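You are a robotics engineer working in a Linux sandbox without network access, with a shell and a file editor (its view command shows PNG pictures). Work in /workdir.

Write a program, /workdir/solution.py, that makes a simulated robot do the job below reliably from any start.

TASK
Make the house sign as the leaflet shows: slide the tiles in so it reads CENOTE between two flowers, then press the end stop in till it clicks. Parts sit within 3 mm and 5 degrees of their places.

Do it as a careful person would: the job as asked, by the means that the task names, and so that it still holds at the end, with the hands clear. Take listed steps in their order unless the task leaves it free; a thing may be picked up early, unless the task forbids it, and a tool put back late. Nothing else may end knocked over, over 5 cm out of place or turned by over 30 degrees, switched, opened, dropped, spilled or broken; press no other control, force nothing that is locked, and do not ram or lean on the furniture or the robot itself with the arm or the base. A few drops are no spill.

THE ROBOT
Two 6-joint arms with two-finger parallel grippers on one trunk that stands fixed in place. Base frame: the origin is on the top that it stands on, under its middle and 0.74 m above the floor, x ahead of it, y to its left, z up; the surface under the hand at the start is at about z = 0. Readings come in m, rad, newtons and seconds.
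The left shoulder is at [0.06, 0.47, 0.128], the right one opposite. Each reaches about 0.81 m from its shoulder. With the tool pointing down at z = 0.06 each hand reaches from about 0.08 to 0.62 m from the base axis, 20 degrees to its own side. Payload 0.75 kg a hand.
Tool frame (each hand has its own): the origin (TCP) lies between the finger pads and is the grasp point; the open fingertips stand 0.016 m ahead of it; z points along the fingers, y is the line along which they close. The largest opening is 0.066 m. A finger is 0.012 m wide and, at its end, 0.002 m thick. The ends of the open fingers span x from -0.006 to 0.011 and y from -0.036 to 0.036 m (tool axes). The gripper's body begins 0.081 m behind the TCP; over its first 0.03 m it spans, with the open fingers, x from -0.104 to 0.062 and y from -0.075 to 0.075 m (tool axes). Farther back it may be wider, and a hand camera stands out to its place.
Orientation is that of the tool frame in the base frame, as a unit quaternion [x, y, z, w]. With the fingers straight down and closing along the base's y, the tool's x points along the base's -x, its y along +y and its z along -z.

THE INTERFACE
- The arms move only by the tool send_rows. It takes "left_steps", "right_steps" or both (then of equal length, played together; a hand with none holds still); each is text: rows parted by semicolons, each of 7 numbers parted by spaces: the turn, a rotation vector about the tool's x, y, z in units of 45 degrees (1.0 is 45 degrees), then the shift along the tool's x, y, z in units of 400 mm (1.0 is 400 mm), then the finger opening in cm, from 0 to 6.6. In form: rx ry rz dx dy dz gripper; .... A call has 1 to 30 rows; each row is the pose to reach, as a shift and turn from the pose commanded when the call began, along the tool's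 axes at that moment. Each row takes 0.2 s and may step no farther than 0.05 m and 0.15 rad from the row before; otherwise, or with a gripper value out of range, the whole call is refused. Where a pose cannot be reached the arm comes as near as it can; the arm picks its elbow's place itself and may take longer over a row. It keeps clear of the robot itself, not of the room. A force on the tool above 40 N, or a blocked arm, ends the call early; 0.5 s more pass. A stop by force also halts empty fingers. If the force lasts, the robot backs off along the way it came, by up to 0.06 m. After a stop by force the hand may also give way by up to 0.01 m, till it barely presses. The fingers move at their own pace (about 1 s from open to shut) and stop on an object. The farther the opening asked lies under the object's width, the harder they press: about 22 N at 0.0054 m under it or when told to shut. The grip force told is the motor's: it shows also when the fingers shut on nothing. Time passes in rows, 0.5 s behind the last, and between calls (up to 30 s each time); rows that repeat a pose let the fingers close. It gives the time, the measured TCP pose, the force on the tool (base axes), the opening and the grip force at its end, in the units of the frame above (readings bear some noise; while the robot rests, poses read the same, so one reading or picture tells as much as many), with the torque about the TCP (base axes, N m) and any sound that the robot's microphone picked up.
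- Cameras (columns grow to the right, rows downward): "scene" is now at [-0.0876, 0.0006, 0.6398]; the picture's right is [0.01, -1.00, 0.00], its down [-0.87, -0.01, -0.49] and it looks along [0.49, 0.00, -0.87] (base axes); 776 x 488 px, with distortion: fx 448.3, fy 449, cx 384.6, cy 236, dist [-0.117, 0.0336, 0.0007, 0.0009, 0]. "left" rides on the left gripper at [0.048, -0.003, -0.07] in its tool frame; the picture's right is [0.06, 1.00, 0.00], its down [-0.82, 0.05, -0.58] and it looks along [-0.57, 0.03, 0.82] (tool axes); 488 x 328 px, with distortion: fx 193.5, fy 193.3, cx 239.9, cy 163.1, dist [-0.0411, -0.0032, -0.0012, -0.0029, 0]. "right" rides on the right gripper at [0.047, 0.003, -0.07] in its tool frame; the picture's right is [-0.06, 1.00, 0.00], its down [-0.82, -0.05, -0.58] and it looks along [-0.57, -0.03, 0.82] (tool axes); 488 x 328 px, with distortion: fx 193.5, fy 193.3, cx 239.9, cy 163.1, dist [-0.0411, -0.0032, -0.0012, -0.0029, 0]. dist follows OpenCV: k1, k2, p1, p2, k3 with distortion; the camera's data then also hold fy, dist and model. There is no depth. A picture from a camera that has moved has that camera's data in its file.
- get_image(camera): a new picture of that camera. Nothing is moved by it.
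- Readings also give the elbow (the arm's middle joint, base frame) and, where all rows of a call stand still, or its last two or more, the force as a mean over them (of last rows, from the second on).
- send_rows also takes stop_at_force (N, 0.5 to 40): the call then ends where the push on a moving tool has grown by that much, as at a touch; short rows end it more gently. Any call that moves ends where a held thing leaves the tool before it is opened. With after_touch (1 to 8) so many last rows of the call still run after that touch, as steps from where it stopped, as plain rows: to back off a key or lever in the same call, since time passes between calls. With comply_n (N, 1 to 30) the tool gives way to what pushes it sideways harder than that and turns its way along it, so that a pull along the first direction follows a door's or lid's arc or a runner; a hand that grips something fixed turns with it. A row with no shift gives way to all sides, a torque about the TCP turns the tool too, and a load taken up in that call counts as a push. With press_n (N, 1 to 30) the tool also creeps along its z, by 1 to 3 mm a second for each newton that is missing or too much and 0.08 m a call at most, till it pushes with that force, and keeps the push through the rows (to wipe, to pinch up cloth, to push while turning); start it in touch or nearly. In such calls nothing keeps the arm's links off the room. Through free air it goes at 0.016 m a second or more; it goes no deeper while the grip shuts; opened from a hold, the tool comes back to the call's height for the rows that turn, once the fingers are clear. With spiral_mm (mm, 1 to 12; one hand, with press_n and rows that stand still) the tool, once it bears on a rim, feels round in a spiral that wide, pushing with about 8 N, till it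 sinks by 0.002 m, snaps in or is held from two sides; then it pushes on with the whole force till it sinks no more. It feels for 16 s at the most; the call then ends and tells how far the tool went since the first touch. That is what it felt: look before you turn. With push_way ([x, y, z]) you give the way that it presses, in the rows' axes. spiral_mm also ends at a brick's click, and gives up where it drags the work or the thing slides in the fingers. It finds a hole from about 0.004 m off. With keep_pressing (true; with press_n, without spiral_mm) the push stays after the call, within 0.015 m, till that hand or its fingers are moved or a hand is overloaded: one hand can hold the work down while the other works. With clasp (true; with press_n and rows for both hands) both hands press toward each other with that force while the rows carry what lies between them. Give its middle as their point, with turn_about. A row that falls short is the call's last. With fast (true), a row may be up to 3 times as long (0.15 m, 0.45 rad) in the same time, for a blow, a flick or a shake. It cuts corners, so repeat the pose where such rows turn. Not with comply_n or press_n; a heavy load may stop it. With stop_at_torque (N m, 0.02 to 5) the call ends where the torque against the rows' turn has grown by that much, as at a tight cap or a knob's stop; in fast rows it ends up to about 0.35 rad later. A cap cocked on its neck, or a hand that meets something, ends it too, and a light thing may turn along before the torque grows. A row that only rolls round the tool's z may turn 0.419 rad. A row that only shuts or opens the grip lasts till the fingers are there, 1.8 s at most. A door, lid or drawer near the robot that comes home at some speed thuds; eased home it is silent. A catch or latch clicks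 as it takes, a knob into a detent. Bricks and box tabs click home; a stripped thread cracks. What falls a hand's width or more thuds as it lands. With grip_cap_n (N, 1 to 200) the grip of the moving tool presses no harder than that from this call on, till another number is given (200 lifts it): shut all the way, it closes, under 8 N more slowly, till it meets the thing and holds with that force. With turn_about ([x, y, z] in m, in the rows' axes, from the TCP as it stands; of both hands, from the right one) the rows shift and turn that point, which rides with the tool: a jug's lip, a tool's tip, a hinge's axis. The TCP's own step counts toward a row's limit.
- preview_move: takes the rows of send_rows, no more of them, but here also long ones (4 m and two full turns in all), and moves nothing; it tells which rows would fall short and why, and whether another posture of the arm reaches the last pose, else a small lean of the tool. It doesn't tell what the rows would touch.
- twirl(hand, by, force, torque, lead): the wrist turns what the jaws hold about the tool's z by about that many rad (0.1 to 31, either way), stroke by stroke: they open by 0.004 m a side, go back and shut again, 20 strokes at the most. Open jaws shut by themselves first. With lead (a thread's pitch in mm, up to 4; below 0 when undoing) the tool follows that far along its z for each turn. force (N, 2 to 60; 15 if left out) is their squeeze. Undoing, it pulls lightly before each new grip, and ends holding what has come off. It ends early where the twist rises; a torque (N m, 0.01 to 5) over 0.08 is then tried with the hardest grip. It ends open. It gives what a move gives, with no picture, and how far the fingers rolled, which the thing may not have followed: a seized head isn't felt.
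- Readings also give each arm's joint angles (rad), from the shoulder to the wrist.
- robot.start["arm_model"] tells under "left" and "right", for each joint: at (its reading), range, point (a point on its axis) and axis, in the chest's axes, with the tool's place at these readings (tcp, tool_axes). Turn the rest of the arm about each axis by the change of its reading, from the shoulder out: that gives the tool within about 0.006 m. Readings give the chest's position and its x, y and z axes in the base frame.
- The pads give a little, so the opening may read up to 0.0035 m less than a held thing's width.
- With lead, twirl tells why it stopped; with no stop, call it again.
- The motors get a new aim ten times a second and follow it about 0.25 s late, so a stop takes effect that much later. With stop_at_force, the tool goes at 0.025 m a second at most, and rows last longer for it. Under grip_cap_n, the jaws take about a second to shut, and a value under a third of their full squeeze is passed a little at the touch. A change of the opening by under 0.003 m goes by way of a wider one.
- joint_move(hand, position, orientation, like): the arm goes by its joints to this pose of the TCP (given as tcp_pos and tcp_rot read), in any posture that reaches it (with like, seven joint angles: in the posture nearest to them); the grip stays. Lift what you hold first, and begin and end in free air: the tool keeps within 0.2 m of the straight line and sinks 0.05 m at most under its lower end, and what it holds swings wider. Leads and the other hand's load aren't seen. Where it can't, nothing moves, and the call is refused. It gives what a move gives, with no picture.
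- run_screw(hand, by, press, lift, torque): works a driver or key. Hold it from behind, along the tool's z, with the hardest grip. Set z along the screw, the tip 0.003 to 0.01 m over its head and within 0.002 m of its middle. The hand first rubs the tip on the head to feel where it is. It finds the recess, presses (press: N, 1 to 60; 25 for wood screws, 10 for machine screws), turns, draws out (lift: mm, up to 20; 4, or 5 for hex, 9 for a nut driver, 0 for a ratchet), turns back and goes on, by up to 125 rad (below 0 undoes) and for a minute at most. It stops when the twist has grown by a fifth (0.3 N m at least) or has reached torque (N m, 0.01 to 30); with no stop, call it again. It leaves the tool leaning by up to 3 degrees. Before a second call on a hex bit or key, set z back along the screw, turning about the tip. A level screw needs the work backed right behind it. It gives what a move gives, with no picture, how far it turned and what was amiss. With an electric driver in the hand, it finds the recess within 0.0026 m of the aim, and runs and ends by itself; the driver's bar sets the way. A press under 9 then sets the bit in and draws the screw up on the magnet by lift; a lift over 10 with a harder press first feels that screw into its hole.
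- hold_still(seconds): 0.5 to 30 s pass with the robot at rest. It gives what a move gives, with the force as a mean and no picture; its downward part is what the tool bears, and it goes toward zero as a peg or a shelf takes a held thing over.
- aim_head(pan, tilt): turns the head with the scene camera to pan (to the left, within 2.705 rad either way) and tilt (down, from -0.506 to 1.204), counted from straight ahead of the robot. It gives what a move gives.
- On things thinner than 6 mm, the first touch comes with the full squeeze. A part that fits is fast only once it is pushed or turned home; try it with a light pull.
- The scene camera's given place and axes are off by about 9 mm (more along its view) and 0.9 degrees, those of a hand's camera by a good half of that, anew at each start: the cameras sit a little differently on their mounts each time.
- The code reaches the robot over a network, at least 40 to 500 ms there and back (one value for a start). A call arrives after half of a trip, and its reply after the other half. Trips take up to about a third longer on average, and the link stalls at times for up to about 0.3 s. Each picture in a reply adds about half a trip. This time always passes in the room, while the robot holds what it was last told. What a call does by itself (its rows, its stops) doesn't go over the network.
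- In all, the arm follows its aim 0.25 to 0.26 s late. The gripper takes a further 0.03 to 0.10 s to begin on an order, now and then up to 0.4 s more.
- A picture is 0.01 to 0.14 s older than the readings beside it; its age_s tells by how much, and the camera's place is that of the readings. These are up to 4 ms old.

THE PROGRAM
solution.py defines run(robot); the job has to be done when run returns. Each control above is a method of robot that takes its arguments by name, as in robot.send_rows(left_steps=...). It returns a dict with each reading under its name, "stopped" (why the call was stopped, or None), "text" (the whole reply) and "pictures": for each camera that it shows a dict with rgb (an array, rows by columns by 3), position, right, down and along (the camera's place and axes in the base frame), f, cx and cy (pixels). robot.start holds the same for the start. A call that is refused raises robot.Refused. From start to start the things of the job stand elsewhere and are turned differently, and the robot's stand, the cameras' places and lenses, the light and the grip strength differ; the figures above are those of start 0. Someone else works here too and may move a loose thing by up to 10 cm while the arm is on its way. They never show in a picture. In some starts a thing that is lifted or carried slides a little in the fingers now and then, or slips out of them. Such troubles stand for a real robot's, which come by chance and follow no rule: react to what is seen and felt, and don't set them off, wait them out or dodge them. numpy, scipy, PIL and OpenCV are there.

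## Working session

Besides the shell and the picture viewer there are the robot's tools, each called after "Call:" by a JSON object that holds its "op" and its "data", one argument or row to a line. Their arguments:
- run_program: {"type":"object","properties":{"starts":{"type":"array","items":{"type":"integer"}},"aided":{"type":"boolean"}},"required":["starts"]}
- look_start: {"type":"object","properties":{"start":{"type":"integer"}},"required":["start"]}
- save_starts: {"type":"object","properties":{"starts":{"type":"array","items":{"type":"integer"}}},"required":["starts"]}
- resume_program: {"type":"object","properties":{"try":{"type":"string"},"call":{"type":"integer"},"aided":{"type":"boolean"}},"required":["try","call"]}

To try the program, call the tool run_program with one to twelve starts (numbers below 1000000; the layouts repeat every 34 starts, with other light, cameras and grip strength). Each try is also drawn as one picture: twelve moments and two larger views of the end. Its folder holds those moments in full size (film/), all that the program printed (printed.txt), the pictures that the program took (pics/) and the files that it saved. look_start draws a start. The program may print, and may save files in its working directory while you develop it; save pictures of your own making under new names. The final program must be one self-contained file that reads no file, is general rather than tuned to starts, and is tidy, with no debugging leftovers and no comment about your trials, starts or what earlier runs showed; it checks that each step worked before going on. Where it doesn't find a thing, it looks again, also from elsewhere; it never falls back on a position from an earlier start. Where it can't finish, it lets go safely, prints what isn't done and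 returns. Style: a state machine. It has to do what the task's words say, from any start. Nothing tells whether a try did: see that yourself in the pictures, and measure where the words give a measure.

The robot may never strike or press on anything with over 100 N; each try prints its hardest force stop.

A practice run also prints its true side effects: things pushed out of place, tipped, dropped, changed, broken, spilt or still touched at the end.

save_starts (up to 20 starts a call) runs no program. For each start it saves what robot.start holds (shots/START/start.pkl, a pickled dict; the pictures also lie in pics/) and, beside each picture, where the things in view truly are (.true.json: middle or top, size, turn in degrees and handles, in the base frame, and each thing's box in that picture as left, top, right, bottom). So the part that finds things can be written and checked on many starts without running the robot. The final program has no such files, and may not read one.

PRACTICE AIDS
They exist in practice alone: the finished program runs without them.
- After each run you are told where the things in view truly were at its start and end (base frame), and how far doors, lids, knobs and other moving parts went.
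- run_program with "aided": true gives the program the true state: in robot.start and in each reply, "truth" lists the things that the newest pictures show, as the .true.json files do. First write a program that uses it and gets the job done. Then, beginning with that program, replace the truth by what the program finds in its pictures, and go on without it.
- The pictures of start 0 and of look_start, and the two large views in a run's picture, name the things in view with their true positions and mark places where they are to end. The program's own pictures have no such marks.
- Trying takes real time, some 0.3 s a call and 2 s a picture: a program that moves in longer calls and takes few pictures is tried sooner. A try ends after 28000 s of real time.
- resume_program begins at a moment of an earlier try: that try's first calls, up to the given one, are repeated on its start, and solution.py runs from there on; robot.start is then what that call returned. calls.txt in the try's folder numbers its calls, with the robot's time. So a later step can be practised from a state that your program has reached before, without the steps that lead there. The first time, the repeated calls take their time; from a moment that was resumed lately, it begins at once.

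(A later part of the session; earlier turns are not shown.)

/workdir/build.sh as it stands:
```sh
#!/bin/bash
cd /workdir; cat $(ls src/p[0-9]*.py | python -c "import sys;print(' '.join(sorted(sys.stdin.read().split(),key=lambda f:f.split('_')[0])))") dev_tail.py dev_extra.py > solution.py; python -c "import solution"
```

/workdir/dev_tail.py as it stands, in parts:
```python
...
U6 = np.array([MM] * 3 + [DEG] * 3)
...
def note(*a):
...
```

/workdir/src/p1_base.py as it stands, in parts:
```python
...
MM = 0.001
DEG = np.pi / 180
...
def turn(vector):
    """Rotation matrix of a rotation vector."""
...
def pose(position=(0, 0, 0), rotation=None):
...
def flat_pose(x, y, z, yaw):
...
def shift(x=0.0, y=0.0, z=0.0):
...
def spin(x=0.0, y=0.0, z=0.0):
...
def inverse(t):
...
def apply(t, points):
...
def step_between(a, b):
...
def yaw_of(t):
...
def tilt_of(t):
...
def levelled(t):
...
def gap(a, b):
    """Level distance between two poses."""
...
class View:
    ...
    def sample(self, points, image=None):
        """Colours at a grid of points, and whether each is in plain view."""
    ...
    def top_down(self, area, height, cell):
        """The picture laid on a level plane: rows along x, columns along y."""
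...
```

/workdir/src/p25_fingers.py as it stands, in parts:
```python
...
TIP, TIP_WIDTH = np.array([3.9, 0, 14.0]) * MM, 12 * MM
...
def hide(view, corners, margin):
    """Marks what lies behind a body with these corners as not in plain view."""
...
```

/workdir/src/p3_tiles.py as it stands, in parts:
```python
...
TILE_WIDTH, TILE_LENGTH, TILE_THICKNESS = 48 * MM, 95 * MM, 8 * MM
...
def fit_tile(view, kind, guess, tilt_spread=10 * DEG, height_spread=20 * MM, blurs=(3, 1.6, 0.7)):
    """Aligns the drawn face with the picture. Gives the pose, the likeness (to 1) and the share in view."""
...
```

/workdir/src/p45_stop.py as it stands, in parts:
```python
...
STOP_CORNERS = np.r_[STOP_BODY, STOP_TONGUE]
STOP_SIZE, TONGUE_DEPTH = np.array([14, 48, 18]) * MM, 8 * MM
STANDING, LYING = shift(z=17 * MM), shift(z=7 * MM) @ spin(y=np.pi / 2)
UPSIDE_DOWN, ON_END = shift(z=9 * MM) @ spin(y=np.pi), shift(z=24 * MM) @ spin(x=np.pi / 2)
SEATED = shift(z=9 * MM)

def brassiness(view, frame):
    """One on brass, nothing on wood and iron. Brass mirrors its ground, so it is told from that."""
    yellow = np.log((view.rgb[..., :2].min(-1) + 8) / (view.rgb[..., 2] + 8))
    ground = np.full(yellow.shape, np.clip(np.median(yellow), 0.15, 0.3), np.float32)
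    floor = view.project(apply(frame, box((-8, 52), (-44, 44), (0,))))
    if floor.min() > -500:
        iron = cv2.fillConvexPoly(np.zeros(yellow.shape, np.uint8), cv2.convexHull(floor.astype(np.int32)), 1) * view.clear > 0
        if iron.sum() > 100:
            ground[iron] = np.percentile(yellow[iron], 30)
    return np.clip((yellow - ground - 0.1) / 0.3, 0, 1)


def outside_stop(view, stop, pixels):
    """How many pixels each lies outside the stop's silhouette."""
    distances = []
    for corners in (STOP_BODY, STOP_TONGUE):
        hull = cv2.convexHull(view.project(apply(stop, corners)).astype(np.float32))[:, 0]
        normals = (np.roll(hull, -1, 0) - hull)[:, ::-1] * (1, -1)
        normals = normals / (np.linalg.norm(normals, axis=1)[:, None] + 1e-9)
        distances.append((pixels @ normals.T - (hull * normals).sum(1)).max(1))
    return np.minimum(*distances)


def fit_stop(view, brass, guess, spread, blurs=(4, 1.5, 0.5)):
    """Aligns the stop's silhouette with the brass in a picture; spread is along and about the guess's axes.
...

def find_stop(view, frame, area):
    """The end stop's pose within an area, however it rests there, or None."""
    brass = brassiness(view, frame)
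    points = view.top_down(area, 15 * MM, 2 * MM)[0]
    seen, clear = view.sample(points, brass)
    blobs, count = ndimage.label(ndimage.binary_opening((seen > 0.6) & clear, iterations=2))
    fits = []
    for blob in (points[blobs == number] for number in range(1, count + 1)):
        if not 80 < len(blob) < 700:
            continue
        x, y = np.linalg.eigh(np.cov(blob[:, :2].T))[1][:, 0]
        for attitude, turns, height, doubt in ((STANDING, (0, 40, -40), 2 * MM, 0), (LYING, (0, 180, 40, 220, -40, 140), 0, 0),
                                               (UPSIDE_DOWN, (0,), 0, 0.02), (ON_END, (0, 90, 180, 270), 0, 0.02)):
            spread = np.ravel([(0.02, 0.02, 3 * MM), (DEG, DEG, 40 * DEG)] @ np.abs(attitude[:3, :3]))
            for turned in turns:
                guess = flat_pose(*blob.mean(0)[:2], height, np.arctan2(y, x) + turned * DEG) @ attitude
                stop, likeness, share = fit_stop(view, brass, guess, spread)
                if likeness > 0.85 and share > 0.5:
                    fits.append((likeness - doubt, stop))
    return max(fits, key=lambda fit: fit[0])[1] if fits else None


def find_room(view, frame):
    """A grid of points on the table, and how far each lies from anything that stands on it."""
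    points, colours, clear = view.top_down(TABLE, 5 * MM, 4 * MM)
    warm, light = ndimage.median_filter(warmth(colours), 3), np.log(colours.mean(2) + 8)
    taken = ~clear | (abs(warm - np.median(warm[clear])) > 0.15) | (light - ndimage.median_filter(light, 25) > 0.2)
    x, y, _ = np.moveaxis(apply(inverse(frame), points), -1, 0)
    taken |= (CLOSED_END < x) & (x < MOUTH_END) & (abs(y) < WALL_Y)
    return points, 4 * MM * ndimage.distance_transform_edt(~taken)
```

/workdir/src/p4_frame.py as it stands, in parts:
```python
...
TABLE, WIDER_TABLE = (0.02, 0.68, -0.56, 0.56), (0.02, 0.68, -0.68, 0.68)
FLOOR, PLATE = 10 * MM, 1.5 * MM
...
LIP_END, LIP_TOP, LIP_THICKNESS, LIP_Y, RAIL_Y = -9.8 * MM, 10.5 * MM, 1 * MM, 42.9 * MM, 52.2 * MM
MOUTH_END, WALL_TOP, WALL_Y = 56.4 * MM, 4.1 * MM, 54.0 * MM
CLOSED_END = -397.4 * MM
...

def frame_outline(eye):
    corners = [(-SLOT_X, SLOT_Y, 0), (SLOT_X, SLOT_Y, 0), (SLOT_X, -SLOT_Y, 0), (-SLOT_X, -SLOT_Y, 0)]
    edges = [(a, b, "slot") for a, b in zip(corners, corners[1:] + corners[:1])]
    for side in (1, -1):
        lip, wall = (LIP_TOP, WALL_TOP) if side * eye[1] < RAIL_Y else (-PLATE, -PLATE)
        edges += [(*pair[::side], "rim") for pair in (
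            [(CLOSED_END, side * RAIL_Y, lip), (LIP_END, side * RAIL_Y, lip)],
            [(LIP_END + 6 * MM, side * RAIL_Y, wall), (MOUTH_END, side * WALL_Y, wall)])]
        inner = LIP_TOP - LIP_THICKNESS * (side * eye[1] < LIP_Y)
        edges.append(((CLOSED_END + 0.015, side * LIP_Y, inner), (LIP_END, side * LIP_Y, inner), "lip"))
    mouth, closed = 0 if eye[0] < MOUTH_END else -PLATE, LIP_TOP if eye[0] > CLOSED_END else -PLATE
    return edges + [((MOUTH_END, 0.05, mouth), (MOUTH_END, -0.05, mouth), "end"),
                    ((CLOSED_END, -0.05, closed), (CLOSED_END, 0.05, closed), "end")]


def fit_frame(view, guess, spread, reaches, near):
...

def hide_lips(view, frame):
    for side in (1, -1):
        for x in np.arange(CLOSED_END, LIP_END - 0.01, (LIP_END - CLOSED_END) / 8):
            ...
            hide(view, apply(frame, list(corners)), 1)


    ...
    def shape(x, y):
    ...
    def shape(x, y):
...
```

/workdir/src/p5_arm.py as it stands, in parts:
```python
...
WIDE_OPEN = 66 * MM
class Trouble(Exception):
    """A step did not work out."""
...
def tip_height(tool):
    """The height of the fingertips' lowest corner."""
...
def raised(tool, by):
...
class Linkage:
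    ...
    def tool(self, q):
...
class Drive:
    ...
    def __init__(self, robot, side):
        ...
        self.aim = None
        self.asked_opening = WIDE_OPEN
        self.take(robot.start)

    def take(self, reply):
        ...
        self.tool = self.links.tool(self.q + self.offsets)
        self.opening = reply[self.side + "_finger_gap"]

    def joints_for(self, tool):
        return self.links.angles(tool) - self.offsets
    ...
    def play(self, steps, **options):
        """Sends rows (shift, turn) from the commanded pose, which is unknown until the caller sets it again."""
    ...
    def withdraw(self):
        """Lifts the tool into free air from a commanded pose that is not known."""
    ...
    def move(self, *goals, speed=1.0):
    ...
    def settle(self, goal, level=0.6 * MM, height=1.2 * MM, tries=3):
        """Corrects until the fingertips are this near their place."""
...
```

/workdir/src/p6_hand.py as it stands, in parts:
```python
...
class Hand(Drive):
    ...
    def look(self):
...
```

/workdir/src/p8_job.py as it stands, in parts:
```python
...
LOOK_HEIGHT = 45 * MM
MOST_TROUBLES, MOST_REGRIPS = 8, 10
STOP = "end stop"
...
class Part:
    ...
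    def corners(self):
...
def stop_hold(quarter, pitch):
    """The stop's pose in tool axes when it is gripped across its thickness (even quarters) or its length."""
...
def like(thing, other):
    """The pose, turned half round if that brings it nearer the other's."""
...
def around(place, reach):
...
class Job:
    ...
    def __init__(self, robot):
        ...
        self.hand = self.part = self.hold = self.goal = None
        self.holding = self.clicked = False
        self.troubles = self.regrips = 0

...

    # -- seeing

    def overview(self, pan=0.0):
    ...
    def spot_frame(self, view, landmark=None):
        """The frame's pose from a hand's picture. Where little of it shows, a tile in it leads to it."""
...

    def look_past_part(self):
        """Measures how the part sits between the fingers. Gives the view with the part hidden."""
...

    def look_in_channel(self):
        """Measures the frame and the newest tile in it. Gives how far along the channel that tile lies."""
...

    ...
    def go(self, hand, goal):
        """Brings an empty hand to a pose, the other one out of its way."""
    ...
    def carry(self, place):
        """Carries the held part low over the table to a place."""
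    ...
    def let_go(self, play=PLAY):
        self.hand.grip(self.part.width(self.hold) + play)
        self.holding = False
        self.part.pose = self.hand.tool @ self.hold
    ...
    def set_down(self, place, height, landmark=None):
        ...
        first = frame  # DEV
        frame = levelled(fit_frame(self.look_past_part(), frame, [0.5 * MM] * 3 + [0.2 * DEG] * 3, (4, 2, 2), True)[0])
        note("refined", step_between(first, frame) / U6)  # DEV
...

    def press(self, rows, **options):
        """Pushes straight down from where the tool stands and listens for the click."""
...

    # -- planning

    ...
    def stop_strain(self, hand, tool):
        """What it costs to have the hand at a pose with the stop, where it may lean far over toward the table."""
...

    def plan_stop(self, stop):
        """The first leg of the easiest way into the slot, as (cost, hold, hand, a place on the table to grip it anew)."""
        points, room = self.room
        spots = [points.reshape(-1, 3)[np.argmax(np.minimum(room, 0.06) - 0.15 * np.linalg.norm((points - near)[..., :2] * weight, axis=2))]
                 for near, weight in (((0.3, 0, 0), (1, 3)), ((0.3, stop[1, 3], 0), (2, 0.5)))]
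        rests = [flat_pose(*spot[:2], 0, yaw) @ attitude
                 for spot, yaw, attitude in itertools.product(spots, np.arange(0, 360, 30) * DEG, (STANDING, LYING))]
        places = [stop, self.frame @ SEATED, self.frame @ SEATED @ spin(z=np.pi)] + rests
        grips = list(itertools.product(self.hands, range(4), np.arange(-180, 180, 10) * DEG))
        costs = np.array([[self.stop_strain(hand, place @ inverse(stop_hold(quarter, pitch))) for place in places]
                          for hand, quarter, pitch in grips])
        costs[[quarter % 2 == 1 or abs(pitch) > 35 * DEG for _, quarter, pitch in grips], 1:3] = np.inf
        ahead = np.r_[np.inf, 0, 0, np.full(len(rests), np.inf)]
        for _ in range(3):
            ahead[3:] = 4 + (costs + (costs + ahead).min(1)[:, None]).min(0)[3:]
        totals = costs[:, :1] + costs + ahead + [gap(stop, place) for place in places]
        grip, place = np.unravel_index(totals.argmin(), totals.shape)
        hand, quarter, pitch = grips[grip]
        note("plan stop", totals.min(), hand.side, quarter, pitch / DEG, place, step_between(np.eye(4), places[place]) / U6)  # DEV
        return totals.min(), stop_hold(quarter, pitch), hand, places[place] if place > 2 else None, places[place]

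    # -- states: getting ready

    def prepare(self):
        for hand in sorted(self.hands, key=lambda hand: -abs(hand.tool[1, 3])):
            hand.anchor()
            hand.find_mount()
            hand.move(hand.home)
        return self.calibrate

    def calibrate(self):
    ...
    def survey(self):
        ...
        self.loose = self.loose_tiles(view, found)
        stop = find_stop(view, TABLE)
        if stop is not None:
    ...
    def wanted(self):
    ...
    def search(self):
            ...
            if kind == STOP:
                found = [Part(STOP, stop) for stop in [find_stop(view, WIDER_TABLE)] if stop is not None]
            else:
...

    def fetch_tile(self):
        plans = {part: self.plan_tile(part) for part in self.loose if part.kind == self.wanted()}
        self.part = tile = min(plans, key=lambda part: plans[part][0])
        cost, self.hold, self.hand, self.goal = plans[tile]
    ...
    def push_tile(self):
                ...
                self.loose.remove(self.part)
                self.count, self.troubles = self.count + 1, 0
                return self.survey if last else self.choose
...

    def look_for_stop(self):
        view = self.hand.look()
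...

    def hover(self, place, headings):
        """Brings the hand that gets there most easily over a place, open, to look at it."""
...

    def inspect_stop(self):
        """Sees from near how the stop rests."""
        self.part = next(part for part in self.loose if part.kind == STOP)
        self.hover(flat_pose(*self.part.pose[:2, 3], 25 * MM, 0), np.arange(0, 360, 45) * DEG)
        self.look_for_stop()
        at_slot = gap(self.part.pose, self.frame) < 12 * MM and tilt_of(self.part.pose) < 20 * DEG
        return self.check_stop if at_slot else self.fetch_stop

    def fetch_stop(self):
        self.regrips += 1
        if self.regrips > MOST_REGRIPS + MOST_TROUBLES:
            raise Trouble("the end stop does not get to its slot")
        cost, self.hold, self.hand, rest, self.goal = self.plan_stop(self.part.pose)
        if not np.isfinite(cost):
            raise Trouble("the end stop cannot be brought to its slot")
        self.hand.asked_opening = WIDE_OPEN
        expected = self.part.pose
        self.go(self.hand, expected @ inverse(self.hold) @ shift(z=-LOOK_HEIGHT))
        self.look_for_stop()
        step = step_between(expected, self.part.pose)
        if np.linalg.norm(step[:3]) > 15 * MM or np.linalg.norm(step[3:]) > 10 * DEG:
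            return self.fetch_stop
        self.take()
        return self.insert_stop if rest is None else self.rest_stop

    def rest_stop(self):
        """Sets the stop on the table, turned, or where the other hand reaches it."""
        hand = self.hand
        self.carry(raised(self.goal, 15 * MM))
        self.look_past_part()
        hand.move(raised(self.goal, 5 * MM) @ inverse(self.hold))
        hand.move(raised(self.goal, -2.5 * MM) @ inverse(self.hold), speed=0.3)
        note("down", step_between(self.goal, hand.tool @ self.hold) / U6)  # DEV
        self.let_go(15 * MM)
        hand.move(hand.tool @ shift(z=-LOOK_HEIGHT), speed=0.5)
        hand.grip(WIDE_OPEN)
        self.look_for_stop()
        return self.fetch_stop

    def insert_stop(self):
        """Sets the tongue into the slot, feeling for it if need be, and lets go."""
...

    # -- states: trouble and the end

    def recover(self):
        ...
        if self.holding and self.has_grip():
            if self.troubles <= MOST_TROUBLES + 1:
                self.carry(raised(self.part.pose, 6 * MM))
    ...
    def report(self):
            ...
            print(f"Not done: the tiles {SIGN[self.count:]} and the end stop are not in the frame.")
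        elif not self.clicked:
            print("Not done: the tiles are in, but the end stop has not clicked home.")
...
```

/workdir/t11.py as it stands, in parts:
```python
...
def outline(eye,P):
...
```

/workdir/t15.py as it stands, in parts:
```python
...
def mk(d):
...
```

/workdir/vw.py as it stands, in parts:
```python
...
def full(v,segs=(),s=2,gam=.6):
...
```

```bash
cd /workdir && python - <<'E'
import re
def sub(path, old, new, count=1):
    s=open(path).read()
    assert s.count(old)>=1, (path, old[:60])
    open(path,'w').write(s.replace(old,new) if count==0 else s.replace(old,new,count))
def between(path, a, b, new):
    s=open(path).read(); i=s.index(a); j=s.index(b,i)
    open(path,'w').write(s[:i]+new+s[j:])
P='src/p45_stop.py'
between(P,'def brassiness','def outside_stop','''def brassiness(view):
    """One on brass, nothing on wood and iron."""
    yellow = np.log((view.rgb[..., :2].min(-1) + 8) / (view.rgb[..., 2] + 8))
    return np.clip((yellow - np.clip(np.median(yellow), 0.15, 0.3) - 0.1) / 0.3, 0, 1)


''')
between(P,'def find_stop','def find_room','''def resting_spread(stop, reach):
    """The freedoms, in its own axes, of a stop that rests on something level."""
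    return np.ravel([(reach, reach, 3 * MM), (DEG, DEG, 40 * DEG)] @ np.abs(stop[:3, :3]))


def find_stop(view, frame, area):
    """The end stop's pose within an area, however it rests there, or None."""
    brass = brassiness(view)
    points = view.top_down(area, 15 * MM, 2 * MM)[0]
    seen, clear = view.sample(points, brass)
    blobs, count = ndimage.label(ndimage.binary_opening((seen > 0.6) & clear, iterations=2))
    fits = []
    for blob in (points[blobs == number] for number in range(1, count + 1)):
        if not 80 < len(blob) < 700:
            continue
        x, y = np.linalg.eigh(np.cov(blob[:, :2].T))[1][:, 0]
        middle = blob.mean(0)
        grounds = [0]
        if over_frame(frame, middle):
            grounds.append(FLOOR + TILE_THICKNESS * (apply(inverse(frame), middle)[0] < LIP_END))
        for attitude, turns, doubt in ((shift(z=2 * MM) @ STANDING, (0, 40, -40), 0), (LYING, (0, 180, 40, 220, -40, 140), 0),
                                       (UPSIDE_DOWN, (0,), 0.02), (ON_END, (0, 90, 180, 270), 0.02)):
            for ground, turned in itertools.product(grounds, turns):
                guess = flat_pose(*middle[:2], ground, np.arctan2(y, x) + turned * DEG) @ attitude
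                stop, likeness, share = fit_stop(view, brass, guess, resting_spread(guess, 0.02))
                if likeness > 0.85 and share > 0.5:
                    fits.append((likeness - doubt, stop))
    return max(fits, key=lambda fit: fit[0])[1] if fits else None


''')
sub(P,'''    x, y, _ = np.moveaxis(apply(inverse(frame), points), -1, 0)
    taken |= (CLOSED_END < x) & (x < MOUTH_END) & (abs(y) < WALL_Y)
    return points, 4 * MM * ndimage.distance_transform_edt(~taken)''','''    return points, 4 * MM * ndimage.distance_transform_edt(~taken & ~over_frame(frame, points))''')
sub('src/p4_frame.py','def frame_outline(eye):','''def over_frame(frame, points, margin=0.0):
    x, y, _ = np.moveaxis(apply(inverse(frame), points), -1, 0)
    return (CLOSED_END - margin < x) & (x < MOUTH_END + margin) & (abs(y) < WALL_Y + margin)


def frame_outline(eye):''')
A='src/p5_arm.py'
sub(A,'''        self.asked_opening = WIDE_OPEN
        self.take(robot.start)''','''        self.asked_opening = WIDE_OPEN
        self.heard_click = False
        self.take(robot.start)''')
sub(A,'''        self.opening = reply[self.side + "_finger_gap"]
''','''        self.opening = reply[self.side + "_finger_gap"]
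        self.heard_click |= any(sound in str(reply.get("heard")) for sound in ("click", "snap"))
''')
J='src/p8_job.py'
sub(J,'MOST_TROUBLES, MOST_REGRIPS = 8, 10','MOST_TROUBLES, MOST_FETCHES = 8, 20')
sub(J,'''        self.holding = self.clicked = False
        self.troubles = self.regrips = 0''','''        self.holding = self.stop_is_home = False
        self.troubles = self.fetches = 0''')
between(J,'    def look_past_part','    def look_in_channel','''    def spot_held_stop(self, view, expected):
        """The held stop's pose and likeness. It is taken not to have swung unless that shows plainly."""
        across = np.abs(self.hold[1, :3]) > 0.5
        for swing in (8 * DEG, 0.5 * DEG):
            spread = np.r_[np.where(across, 0.4 * MM, 4 * MM), np.where(across, swing, 0.5 * DEG)]
            stop, likeness, _ = fit_stop(view, brassiness(view), expected, spread)
            note("held stop", likeness, step_between(expected, stop) / U6)  # DEV
            if np.linalg.norm(step_between(expected, stop)[3:]) > 4.5 * DEG:
                break
        # Over the frame the brass mirrors the iron, which falsifies its outline.
        return expected if over_frame(self.frame, expected[:3, 3], 20 * MM) else stop, likeness

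    def look_past_part(self):
        """Measures how the part sits between the fingers. Gives the view with the part hidden."""
        view, expected = self.hand.look(), self.hand.tool @ self.hold
        if self.part.kind == STOP:
            fits = [self.spot_held_stop(view, expected)]
        else:
            fits = (fit_tile(view, self.part.kind, expected @ shift(y=slid) @ spin(x=swung))
                    for slid, swung in itertools.product((0, 12 * MM, -12 * MM), (0, 15 * DEG, -15 * DEG)))
        for place, likeness, *_ in fits:
            note("held", likeness, step_between(expected, place) / U6)  # DEV
            if likeness > 0.8:
                self.hold = inverse(self.hand.tool) @ place
                hide(view, apply(place, self.part.corners()), 2)
                return view
        raise Trouble("the part is not between the fingers")

''')
between(J,'    def press(self, rows','    # -- planning','')
between(J,'    def plan_stop','    # -- states: getting ready','''    def plan_stop(self, stop):
        """The first leg of the easiest way into the slot, as (hold, hand, place): the slot, or the table to grip it anew."""
        points, room = self.room
        ease = np.minimum(room, 0.06) - (room < 0.03)
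        spots = [points.reshape(-1, 3)[np.argmax(ease - 0.15 * np.linalg.norm((points - near)[..., :2] * weight, axis=2))]
                 for near, weight in (((0.3, 0, 0), (1, 3)), ((0.3, stop[1, 3], 0), (2, 0.5)))]
        rests = [flat_pose(*spot[:2], 0, yaw) @ attitude
                 for spot, yaw, attitude in itertools.product(spots, np.arange(0, 360, 30) * DEG, (STANDING, LYING))]
        places = [stop, self.frame @ SEATED, self.frame @ SEATED @ spin(z=np.pi)] + rests
        grips = list(itertools.product(self.hands, range(4), np.arange(-180, 180, 10) * DEG))
        costs = np.array([[self.stop_strain(hand, place @ inverse(stop_hold(quarter, pitch))) for place in places]
                          for hand, quarter, pitch in grips])
        costs[[quarter % 2 == 1 or abs(pitch) > 35 * DEG for _, quarter, pitch in grips], 1:3] = np.inf
        ahead = np.r_[np.inf, 0, 0, np.full(len(rests), np.inf)]
        for _ in range(3):
            ahead[3:] = 4 + (costs + (costs + ahead).min(1)[:, None]).min(0)[3:]
        totals = costs[:, :1] + costs + ahead + [gap(stop, place) for place in places]
        if not np.isfinite(totals.min()):
            raise Trouble("the end stop cannot be brought to its slot")
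        grip, place = np.unravel_index(totals.argmin(), totals.shape)
        hand, quarter, pitch = grips[grip]
        note("plan stop", totals.min(), hand.side, quarter, pitch / DEG, place, step_between(np.eye(4), places[place]) / U6)  # DEV
        return stop_hold(quarter, pitch), hand, places[place]

    def count_fetch(self):
        self.fetches += 1
        if self.fetches > MOST_FETCHES:
            raise Trouble(f"'{self.wanted()}' does not get to its place")

''')
sub(J,'stop = find_stop(view, TABLE)','stop = find_stop(view, frame, TABLE)')
sub(J,'[find_stop(view, WIDER_TABLE)]','[find_stop(view, self.frame, WIDER_TABLE)]')
sub(J,'''    def fetch_tile(self):
''','''    def fetch_tile(self):
        self.count_fetch()
''')
sub(J,'self.count, self.troubles = self.count + 1, 0','self.count, self.troubles, self.fetches = self.count + 1, 0, 0')
between(J,'    def look_for_stop','    def hover','')
between(J,'    def inspect_stop','    # -- states: trouble and the end','''    def inspect_stop(self):
        """Sees from near how the stop rests."""
        self.part = next(part for part in self.loose if part.kind == STOP)
        self.hover(flat_pose(*self.part.pose[:2, 3], 25 * MM, 0), np.arange(0, 360, 45) * DEG)
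        stop = find_stop(self.hand.look(), self.frame, around(self.part.pose, 0.15))
        if stop is None:
            raise Trouble("the end stop is not where it was")
        note("stop", step_between(np.eye(4), stop) / U6, stop[2, :3], (stop[:3, 3] - self.part.pose[:3, 3]) / MM)  # DEV
        self.part.pose = stop
        return self.check_stop if gap(stop, self.frame) < 12 * MM and tilt_of(stop) < 20 * DEG else self.fetch_stop

    def fetch_stop(self):
        self.count_fetch()
        expected = self.part.pose
        self.hold, self.hand, self.goal = self.plan_stop(expected)
        self.hand.asked_opening = WIDE_OPEN
        self.go(self.hand, expected @ inverse(self.hold) @ shift(z=-LOOK_HEIGHT))
        view = self.hand.look()
        stop, likeness, _ = fit_stop(view, brassiness(view), expected, resting_spread(expected, 5 * MM))
        step = step_between(expected, stop)
        note("again", likeness, step / U6)  # DEV
        if likeness < 0.8 or np.linalg.norm(step[:3]) > 15 * MM or np.linalg.norm(step[3:]) > 10 * DEG:
            return self.inspect_stop
        self.part.pose = stop
        self.take()
        self.hand.move(raised(self.hand.tool, 20 * MM), speed=0.5)
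        self.look_past_part()
        return self.insert_stop if over_frame(self.frame, self.goal[:3, 3]) else self.rest_stop

    def rest_stop(self):
        """Sets the stop on the table, turned, or where the other hand reaches it."""
        hand = self.hand
        self.carry(raised(self.goal, 15 * MM))
        self.look_past_part()
        hand.move(raised(self.goal, 5 * MM) @ inverse(self.hold))
        hand.move(raised(self.goal, -2.5 * MM) @ inverse(self.hold), speed=0.3)
        note("down", step_between(self.goal, hand.tool @ self.hold) / U6)  # DEV
        self.let_go(15 * MM)
        hand.move(hand.tool @ shift(z=-LOOK_HEIGHT), speed=0.5)
        return self.inspect_stop

    def insert_stop(self):
        """Sets the tongue into the slot, feeling for it if need be, and lets go."""
        hand, seat = self.hand, inverse(self.frame) @ like(self.frame, self.goal) @ SEATED

        def above_seat(height):
            return raised(self.frame @ seat, height) @ inverse(self.hold)

        self.carry(self.frame @ shift(16 * MM, 0, TONGUE_DEPTH + 12 * MM) @ seat)
        self.frame = self.spot_frame(self.look_past_part(), self.newest)
        hand.move(above_seat(TONGUE_DEPTH + 4 * MM))
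        first = self.frame  # DEV
        self.frame = refined_frame(self.look_past_part(), self.frame)
        note("refined", step_between(first, self.frame) / U6)  # DEV
        hand.settle(above_seat(TONGUE_DEPTH + 3 * MM), 0.5 * MM, 1.5 * MM, 4)
        note("above", step_between(self.frame @ SEATED, like(hand.tool @ self.hold, self.frame)) / U6)  # DEV
        hand.heard_click = False
        hand.move(above_seat(1 * MM), speed=0.3)
        note("down", step_between(self.frame @ SEATED, like(hand.tool @ self.hold, self.frame)) / U6)  # DEV
        if not hand.heard_click and hand.tool[2, 3] > above_seat(5.5 * MM)[2, 3]:
            hand.play([np.zeros(6)] * 5, push_way=(-hand.read[2, :3]).tolist(), press_n=8, spiral_mm=4)
            note("felt", step_between(self.frame @ SEATED, like(hand.tool @ self.hold, self.frame)) / U6)  # DEV
        self.let_go(12 * MM)
        hand.withdraw()
        self.stop_is_home = hand.heard_click
        return self.check_stop

    def check_stop(self):
        """Sees whether the stop stands in its slot."""
        self.hover(self.frame @ shift(z=12 * MM), yaw_of(self.frame) + np.array([90, -90]) * DEG)
        self.hand.grip(WIDE_OPEN)
        view = self.hand.look()
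        spread = (5 * MM, 5 * MM, 4 * MM, DEG, DEG, 10 * DEG)
        stop, likeness, _ = fit_stop(view, brassiness(view), self.frame @ SEATED @ shift(z=3 * MM), spread)
        if likeness < 0.8:
            raise Trouble("the end stop does not stand at its slot")
        hide(view, apply(stop, STOP_CORNERS), 2)
        self.frame, self.part.pose = self.spot_frame(view, self.newest), stop
        x, y, _, _, _, yaw = np.abs(step_between(self.frame @ SEATED, stop))
        note("check", likeness, step_between(self.frame @ SEATED, stop) / U6, self.stop_is_home)  # DEV
        self.stop_is_home &= gap(stop, self.frame) < 8 * MM
        if self.stop_is_home:
            return self.finish
        return self.press_stop if x < 2.5 * MM and y < 4 * MM and yaw < 5 * DEG else self.fetch_stop

    def press_stop(self):
        """Presses on the stop's top with the shut fingertips, a little harder each time, till it clicks."""
        hand = self.hand
        seated = self.frame[2, 3] + STOP_SIZE[2]
        top = pose((*self.frame[:2, 3], seated), hand.tool[:3, :3]) @ pose(-TIP)
        top = raised(top, seated - tip_height(top))
        hand.grip(0)
        hand.move(raised(top, TONGUE_DEPTH + 4 * MM))
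        hand.settle(raised(top, TONGUE_DEPTH + 4 * MM), 1 * MM, 3 * MM)
        hand.heard_click = False
        for depth in np.array([3, 8, 14, 21, 29, 38]) * MM:
            hand.move(raised(top, -depth), speed=0.3)
            proud = tip_height(hand.tool) - seated
            note("pressed", depth / MM, proud / MM, apply(inverse(self.frame) @ hand.tool, TIP) / MM, hand.reply[hand.side + "_force"], hand.heard_click)  # DEV
            if hand.heard_click or (proud > 6 * MM and depth > 5 * MM):
                break
        self.stop_is_home = hand.heard_click
        hand.move(raised(hand.tool, 30 * MM), speed=0.5)
        if self.stop_is_home:
            return self.check_stop
        if proud < 1.5 * MM:
            return self.finish
        self.part.pose[2, 3] = seated + proud - STOP_SIZE[2] / 2
        return self.fetch_stop

''')
sub(J,'''        frame = levelled(fit_frame(self.look_past_part(), frame, [0.5 * MM] * 3 + [0.2 * DEG] * 3, (4, 2, 2), True)[0])''','''        frame = refined_frame(self.look_past_part(), frame)''')
sub(J,'elif not self.clicked:','elif not self.stop_is_home:')
sub('src/p4_frame.py','def hide_lips','''def refined_frame(view, frame):
    return levelled(fit_frame(view, frame, [0.5 * MM] * 3 + [0.2 * DEG] * 3, (4, 2, 2), True)[0])


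def hide_lips''')
E
./build.sh && grep -n "clicked\|regrips\|look_for_stop" src/*.py; git -C /workdir status 2>/dev/null | head -1; cat t15.py | head -30
```

```text
src/p8_job.py:675:            print("Not done: the tiles are in, but the end stop has not clicked home.")
src/p8_job.py:677:            print("Done: the sign reads CENOTE between two flowers and the end stop has clicked home.")
from V import *
import sys
data=pickle.load(open('stops.pkl','rb'))
def mk(d):
    v=View.__new__(View); v.__dict__.update(d); return v
if __name__=='__main__':
    ims=[];lab=[]
    for run,k,d,t in data[::5]:
        v=mk(d); r,g,b=np.moveaxis(v.rgb,2,0)
        y=np.log((np.minimum(r,g)+8)/(b+8)); 
        c=v.project(np.array(t['centre'])).astype(int); x0=int(np.clip(c[0]-70,0,v.rgb.shape[1]-140)); y0=int(np.clip(c[1]-60,0,v.rgb.shape[0]-120))
        yy=y[y0:y0+120,x0:x0+140]; print(run,k,np.percentile(yy,[5,50,80,90,95,99]))
        im=np.hstack([(255*np.clip(v.rgb[y0:y0+120,x0:x0+140,::-1]/240,0,1)**.8).astype(np.uint8),cv2.applyColorMap((np.clip(yy/1.3,0,1)*255).astype(np.uint8),cv2.COLORMAP_TURBO)])
        ims.append(cv2.resize(im,None,fx=1.25,fy=1.25)); lab.append(f'{run[4:]} {k}')
    mont(ims,4,'v/vw.png',labels=lab)
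```

```bash
cd /workdir && cat > ed.py <<'E'
def sub(path, old, new, count=1):
    s=open(path).read()
    assert s.count(old)>=1, (path, old[:60])
    open(path,'w').write(s.replace(old,new) if count==0 else s.replace(old,new,count))
def between(path, a, b, new):
    s=open(path).read(); i=s.index(a); j=s.index(b,i)
    open(path,'w').write(s[:i]+new+s[j:])
J='src/p8_job.py'; A='src/p5_arm.py'; H='src/p6_hand.py'; P='src/p45_stop.py'; F='src/p4_frame.py'; T='src/p3_tiles.py'
E
python - <<'E'
from ed import *
sub(J,'self.holding = self.stop_is_home = False','self.holding = False')
sub(J,'''    # -- seeing
''','''    def clicked(self):
        return any(hand.heard_click for hand in self.hands)

    # -- seeing
''')
sub(J,'''        hand.heard_click = False
        hand.move(above_seat''','''        hand.move(above_seat''')
sub(J,'''        hand.heard_click = False
        for depth''','''        for depth''')
sub(J,'''        self.stop_is_home = hand.heard_click
        return self.check_stop''','''        return self.check_stop''')
sub(J,'''        self.stop_is_home &= gap(stop, self.frame) < 8 * MM
        if self.stop_is_home:
''','''        if self.clicked() and gap(stop, self.frame) < 8 * MM:
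''')
sub(J,'self.stop_is_home)  # DEV','self.clicked())  # DEV')
sub(J,'''        self.stop_is_home = hand.heard_click
''','')
sub(J,'if self.stop_is_home:','if self.clicked():')
sub(J,'elif not self.stop_is_home:','elif not self.clicked():')
sub(J,'if not hand.heard_click and hand.tool','if not self.clicked() and hand.tool')
sub(J,'if hand.heard_click or (proud','if self.clicked() or (proud')
sub(J,'''        self.count_fetch()
        expected = self.part.pose
''','''        self.count_fetch()
        for hand in self.hands:
            hand.heard_click = False
        expected = self.part.pose
''')
sub(J,'            if self.troubles <= MOST_TROUBLES + 1:','            if self.troubles <= MOST_TROUBLES + 1 and not self.clicked():')
E
./build.sh; grep -n stop_is_home src/*.py
cat > t26.py <<'E'
from t15 import *
import collections
# second look from a perturbed expected pose
rng=np.random.default_rng(0); bad=0
far=flat_pose(2,2,0,0)
for run,k,d,t in data:
    v=mk(d)
    if v.rgb.shape[0]>400: continue
    x,y=t['centre'][:2]; S=find_stop(v,far,(x-.15,x+.15,y-.15,y+.15))
    if S is None: print(run,k,'none'); continue
    o=[]
    for i in range(3):
        E=pose(rng.normal(0,.002,3)*(1,1,.5))@S; E=pose(E[:3,3],turn([0,0,rng.normal(0,2*DEG)])@E[:3,:3])
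        R,lk,sh=fit_stop(v,brassiness(v),E,resting_spread(E,.005)); o.append((lk,np.linalg.norm(R[:3,3]-S[:3,3])/MM))
    o=np.array(o)
    if o[:,0].min()<.93 or o[:,1].max()>1.5: print(run,k,o.ravel())
E
OMP_NUM_THREADS=1 python t26.py
```

```text
(no output)
```

Call:
{"op": "run_program", "data": {
  "starts": [0,15,22,8,10,29,2,3],
  "aided": true
}}

```text
start 0: the program ran to its end; ended at 138 s after 63 calls; force stops 0; side effects: none; picture: runs/013_start0/film.png
truly, at the start (base frame, m): iron sign frame middle [0.22, 0.114, 0.01], turned -102.0 degrees; flower tile middle [0.41, -0.122, 0.016], turned -85.0 degrees; letter tile middle [0.405, 0.12, 0.016], turned -90.0 degrees; letter tile middle [0.404, -0.272, 0.016], turned 97.0 degrees; letter tile middle [0.405, 0.283, 0.016], turned -85.0 degrees; letter tile middle [0.405, -0.04, 0.016], turned -90.0 degrees; letter tile middle [0.41, 0.201, 0.016], turned 91.0 degrees; letter tile middle [0.406, 0.033, 0.016], turned -85.0 degrees; flower tile middle [0.428, -0.194, 0.015], turned -90.0 degrees; end stop middle [0.25, -0.33, 0.017], turned -90.0 degrees; leaflet middle [0.612, -0.042, 0.133], turned -96.0 degrees
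truly, at the end (base frame, m): iron sign frame middle [0.22, 0.114, 0.01], turned -102.0 degrees; flower tile middle [0.41, -0.122, 0.016], turned -85.0 degrees; letter tile middle [0.405, 0.12, 0.016], turned -90.0 degrees; letter tile middle [0.404, -0.272, 0.016], turned 97.0 degrees; letter tile middle [0.405, 0.283, 0.016], turned -85.0 degrees; letter tile middle [0.405, -0.04, 0.016], turned -90.0 degrees; letter tile middle [0.41, 0.201, 0.016], turned 91.0 degrees; letter tile middle [0.406, 0.033, 0.016], turned -85.0 degrees; flower tile middle [0.428, -0.194, 0.015], turned -90.0 degrees; end stop middle [0.171, -0.05, 0.015], turned -103.0 degrees
Done: the sign reads CENOTE between two flowers and the end stop has clicked home.

start 15: the program ran to its end; ended at 137 s after 61 calls; force stops 0; side effects: none; picture: runs/013_start15/film.png
truly, at the start (base frame, m): iron sign frame middle [0.235, -0.177, 0.01], turned 100.0 degrees; flower tile middle [0.405, -0.27, 0.016], turned -90.0 degrees; letter tile middle [0.409, -0.034, 0.016], turned -89.0 degrees; letter tile middle [0.408, -0.424, 0.016], turned 87.0 degrees; letter tile middle [0.276, 0.176, 0.004], turned -71.0 degrees; letter tile middle [0.412, -0.185, 0.016], turned -88.0 degrees; letter tile middle [0.41, 0.072, 0.016], turned 89.0 degrees; letter tile middle [0.405, -0.11, 0.016], turned -90.0 degrees; flower tile middle [0.404, -0.336, 0.016], turned -87.0 degrees; end stop middle [0.341, -0.49, 0.013], turned 105.0 degrees; leaflet middle [0.628, -0.106, 0.133], turned -87.0 degrees
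truly, at the end (base frame, m): iron sign frame middle [0.235, -0.177, 0.01], turned 100.0 degrees; flower tile middle [0.405, -0.27, 0.016], turned -90.0 degrees; letter tile middle [0.409, -0.034, 0.016], turned -89.0 degrees; letter tile middle [0.408, -0.424, 0.016], turned 87.0 degrees; letter tile middle [0.276, 0.176, 0.004], turned -71.0 degrees; letter tile middle [0.412, -0.185, 0.016], turned -88.0 degrees; letter tile middle [0.41, 0.072, 0.016], turned 89.0 degrees; letter tile middle [0.405, -0.11, 0.016], turned -90.0 degrees; flower tile middle [0.404, -0.336, 0.016], turned -87.0 degrees; end stop middle [0.219, -0.006, 0.015], turned 99.0 degrees
Done: the sign reads CENOTE between two flowers and the end stop has clicked home.

start 22: the program ran to its end; ended at 182 s after 73 calls; force stops 0; side effects: none; picture: runs/013_start22/film.png
truly, at the start (base frame, m): iron sign frame middle [0.187, -0.08, 0.01], turned -103.0 degrees; flower tile middle [0.397, -0.163, 0.012], turned -84.0 degrees; letter tile middle [0.454, 0.06, 0.016], turned -95.0 degrees; letter tile middle [0.516, -0.328, 0.012], turned 76.0 degrees; letter tile middle [0.341, 0.292, 0.004], turned -123.0 degrees; letter tile middle [0.455, -0.09, 0.016], turned -90.0 degrees; letter tile middle [0.477, 0.17, 0.015], turned 93.0 degrees; letter tile middle [0.457, -0.021, 0.016], turned -87.0 degrees; flower tile middle [0.459, -0.233, 0.016], turned -92.0 degrees; end stop middle [0.349, -0.412, 0.007], turned -55.0 degrees; leaflet middle [0.659, 0.083, 0.133], turned -88.0 degrees
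truly, at the end (base frame, m): iron sign frame middle [0.187, -0.08, 0.01], turned -103.0 degrees; flower tile middle [0.397, -0.163, 0.012], turned -84.0 degrees; letter tile middle [0.454, 0.06, 0.016], turned -95.0 degrees; letter tile middle [0.516, -0.328, 0.012], turned 76.0 degrees; letter tile middle [0.341, 0.292, 0.004], turned -123.0 degrees; letter tile middle [0.455, -0.09, 0.016], turned -90.0 degrees; letter tile middle [0.477, 0.17, 0.015], turned 93.0 degrees; letter tile middle [0.457, -0.021, 0.016], turned -87.0 degrees; flower tile middle [0.459, -0.233, 0.016], turned -92.0 degrees; end stop middle [0.137, -0.244, 0.015], turned 77.0 degrees
Done: the sign reads CENOTE between two flowers and the end stop has clicked home.

start 8: the program ran to its end; ended at 160 s after 83 calls; force stops 0; side effects: none; picture: runs/013_start8/film.png
truly, at the start (base frame, m): iron sign frame middle [0.181, 0.012, 0.01], turned 79.0 degrees; flower tile middle [0.461, -0.077, 0.012], turned -86.0 degrees; letter tile middle [0.401, 0.184, 0.016], turned -90.0 degrees; letter tile middle [0.409, -0.225, 0.016], turned 98.0 degrees; letter tile middle [0.324, 0.387, 0.01], turned -93.0 degrees; letter tile middle [0.409, 0.011, 0.016], turned -86.0 degrees; letter tile middle [0.412, 0.273, 0.016], turned 90.0 degrees; letter tile middle [0.4, 0.089, 0.016], turned -85.0 degrees; flower tile middle [0.445, -0.148, 0.015], turned -87.0 degrees; end stop middle [0.302, -0.27, 0.015], turned -76.0 degrees; leaflet middle [0.639, -0.026, 0.133], turned -88.0 degrees
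truly, at the end (base frame, m): iron sign frame middle [0.181, 0.012, 0.01], turned 79.0 degrees; flower tile middle [0.461, -0.077, 0.012], turned -86.0 degrees; letter tile middle [0.401, 0.184, 0.016], turned -90.0 degrees; letter tile middle [0.409, -0.225, 0.016], turned 98.0 degrees; letter tile middle [0.324, 0.387, 0.01], turned -93.0 degrees; letter tile middle [0.409, 0.011, 0.016], turned -86.0 degrees; letter tile middle [0.412, 0.273, 0.016], turned 90.0 degrees; letter tile middle [0.4, 0.089, 0.016], turned -85.0 degrees; flower tile middle [0.445, -0.148, 0.015], turned -87.0 degrees; end stop middle [0.227, 0.177, 0.015], turned 78.0 degrees
Done: the sign reads CENOTE between two flowers and the end stop has clicked home.

start 10: the program ran to its end; ended at 230 s after 100 calls; force stops 0; side effects: none; picture: runs/013_start10/film.png
truly, at the start (base frame, m): iron sign frame middle [0.224, -0.091, 0.01], turned 64.0 degrees; flower tile middle [0.458, -0.174, 0.016], turned -96.0 degrees; letter tile middle [0.447, 0.057, 0.016], turned -88.0 degrees; letter tile middle [0.456, -0.337, 0.016], turned 86.0 degrees; letter tile middle [0.449, 0.239, 0.016], turned -88.0 degrees; letter tile middle [0.447, -0.077, 0.016], turned -90.0 degrees; letter tile middle [0.459, 0.167, 0.016], turned 94.0 degrees; letter tile middle [0.455, -0.01, 0.016], turned -90.0 degrees; flower tile middle [0.459, -0.266, 0.016], turned -92.0 degrees; end stop middle [0.355, -0.391, 0.007], turned 158.0 degrees; leaflet middle [0.667, -0.031, 0.133], turned -97.0 degrees
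truly, at the end (base frame, m): iron sign frame middle [0.224, -0.091, 0.01], turned 64.0 degrees; flower tile middle [0.458, -0.174, 0.016], turned -96.0 degrees; letter tile middle [0.447, 0.057, 0.016], turned -88.0 degrees; letter tile middle [0.456, -0.337, 0.016], turned 86.0 degrees; letter tile middle [0.449, 0.239, 0.016], turned -88.0 degrees; letter tile middle [0.447, -0.077, 0.016], turned -90.0 degrees; letter tile middle [0.459, 0.167, 0.016], turned 94.0 degrees; letter tile middle [0.455, -0.01, 0.016], turned -90.0 degrees; flower tile middle [0.459, -0.266, 0.016], turned -92.0 degrees; end stop middle [0.31, 0.058, 0.015], turned 65.0 degrees
Done: the sign reads CENOTE between two flowers and the end stop has clicked home.

start 29: the program ran to its end; ended at 315 s after 113 calls; force stops 0; side effects: none; picture: runs/013_start29/film.png
truly, at the start (base frame, m): iron sign frame middle [0.142, -0.173, 0.01], turned -94.0 degrees; flower tile middle [0.302, -0.255, 0.016], turned -88.0 degrees; letter tile middle [0.3, -0.039, 0.016], turned -84.0 degrees; letter tile middle [0.305, -0.43, 0.016], turned 90.0 degrees; letter tile middle [0.303, 0.124, 0.016], turned -93.0 degrees; letter tile middle [0.305, -0.19, 0.016], turned -90.0 degrees; letter tile middle [0.3, 0.036, 0.016], turned 86.0 degrees; letter tile middle [0.305, -0.11, 0.016], turned -90.0 degrees; flower tile middle [0.313, -0.353, 0.016], turned -90.0 degrees; end stop middle [0.246, -0.487, 0.014], turned -64.0 degrees; leaflet middle [0.532, -0.237, 0.133], turned -87.0 degrees
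truly, at the end (base frame, m): iron sign frame middle [0.142, -0.173, 0.01], turned -94.0 degrees; flower tile middle [0.302, -0.255, 0.016], turned -88.0 degrees; letter tile middle [0.3, -0.039, 0.016], turned -84.0 degrees; letter tile middle [0.305, -0.43, 0.016], turned 90.0 degrees; letter tile middle [0.303, 0.124, 0.016], turned -93.0 degrees; letter tile middle [0.305, -0.19, 0.016], turned -90.0 degrees; letter tile middle [0.3, 0.036, 0.016], turned 86.0 degrees; letter tile middle [0.305, -0.11, 0.016], turned -90.0 degrees; flower tile middle [0.313, -0.353, 0.016], turned -90.0 degrees; end stop middle [0.237, -0.495, 0.024], turned -64.0 degrees; leaflet middle [0.532, -0.237, 0.133], turned -87.0 degrees
insert_stop: the right arm stopped short (out of reach)
insert_stop: the right arm stopped short (out of reach)
insert_stop: the right arm stopped short (out of reach)
fetch_stop: the end stop cannot be brought to its slot
fetch_stop: the end stop cannot be brought to its slot
fetch_stop: the end stop cannot be brought to its slot
fetch_stop: the end stop cannot be brought to its slot
fetch_stop: the end stop cannot be brought to its slot
fetch_stop: the end stop cannot be brought to its slot
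Not done: the tiles are in, but the end stop has not clicked home.

start 2: the program ran to its end; ended at 159 s after 62 calls; force stops 0; side effects: none; picture: runs/013_start2/film.png
truly, at the start (base frame, m): iron sign frame middle [0.202, -0.064, 0.01], turned 97.0 degrees; flower tile middle [0.418, -0.167, 0.016], turned -91.0 degrees; letter tile middle [0.457, 0.064, 0.016], turned -90.0 degrees; letter tile middle [0.432, -0.316, 0.015], turned 88.0 degrees; letter tile middle [0.322, 0.252, 0.004], turned -61.0 degrees; letter tile middle [0.393, -0.099, 0.012], turned -86.0 degrees; letter tile middle [0.455, 0.15, 0.016], turned 90.0 degrees; letter tile middle [0.463, -0.007, 0.016], turned -90.0 degrees; flower tile middle [0.452, -0.238, 0.016], turned -92.0 degrees; end stop middle [0.3, -0.38, 0.017], turned -90.0 degrees; leaflet middle [0.636, -0.144, 0.133], turned -89.0 degrees
truly, at the end (base frame, m): iron sign frame middle [0.202, -0.064, 0.01], turned 97.0 degrees; flower tile middle [0.418, -0.167, 0.016], turned -91.0 degrees; letter tile middle [0.457, 0.064, 0.016], turned -90.0 degrees; letter tile middle [0.432, -0.316, 0.015], turned 88.0 degrees; letter tile middle [0.322, 0.252, 0.004], turned -61.0 degrees; letter tile middle [0.393, -0.099, 0.012], turned -86.0 degrees; letter tile middle [0.455, 0.15, 0.016], turned 90.0 degrees; letter tile middle [0.463, -0.007, 0.016], turned -90.0 degrees; flower tile middle [0.452, -0.238, 0.016], turned -92.0 degrees; end stop middle [0.193, 0.108, 0.015], turned 98.0 degrees
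Done: the sign reads CENOTE between two flowers and the end stop has clicked home.

start 3: the program ran to its end; ended at 161 s after 82 calls; force stops 0; side effects: none; picture: runs/013_start3/film.png
truly, at the start (base frame, m): iron sign frame middle [0.195, 0.04, 0.01], turned 73.0 degrees; flower tile middle [0.405, -0.12, 0.016], turned -90.0 degrees; letter tile middle [0.411, 0.136, 0.016], turned -90.0 degrees; letter tile middle [0.402, -0.28, 0.016], turned 83.0 degrees; letter tile middle [0.405, 0.28, 0.016], turned -90.0 degrees; letter tile middle [0.399, -0.035, 0.016], turned -92.0 degrees; letter tile middle [0.405, 0.2, 0.016], turned 90.0 degrees; letter tile middle [0.403, 0.053, 0.016], turned -84.0 degrees; flower tile middle [0.403, -0.191, 0.016], turned -99.0 degrees; end stop middle [0.25, -0.33, 0.017], turned -90.0 degrees; leaflet middle [0.6, 0.028, 0.133], turned -85.0 degrees
truly, at the end (base frame, m): iron sign frame middle [0.195, 0.04, 0.01], turned 73.0 degrees; flower tile middle [0.405, -0.12, 0.016], turned -90.0 degrees; letter tile middle [0.411, 0.136, 0.016], turned -90.0 degrees; letter tile middle [0.402, -0.28, 0.016], turned 83.0 degrees; letter tile middle [0.405, 0.28, 0.016], turned -90.0 degrees; letter tile middle [0.399, -0.035, 0.016], turned -92.0 degrees; letter tile middle [0.405, 0.2, 0.016], turned 90.0 degrees; letter tile middle [0.403, 0.053, 0.016], turned -84.0 degrees; flower tile middle [0.403, -0.191, 0.016], turned -99.0 degrees; end stop middle [0.258, 0.2, 0.015], turned -108.0 degrees
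Done: the sign reads CENOTE between two flowers and the end stop has clicked home.
```

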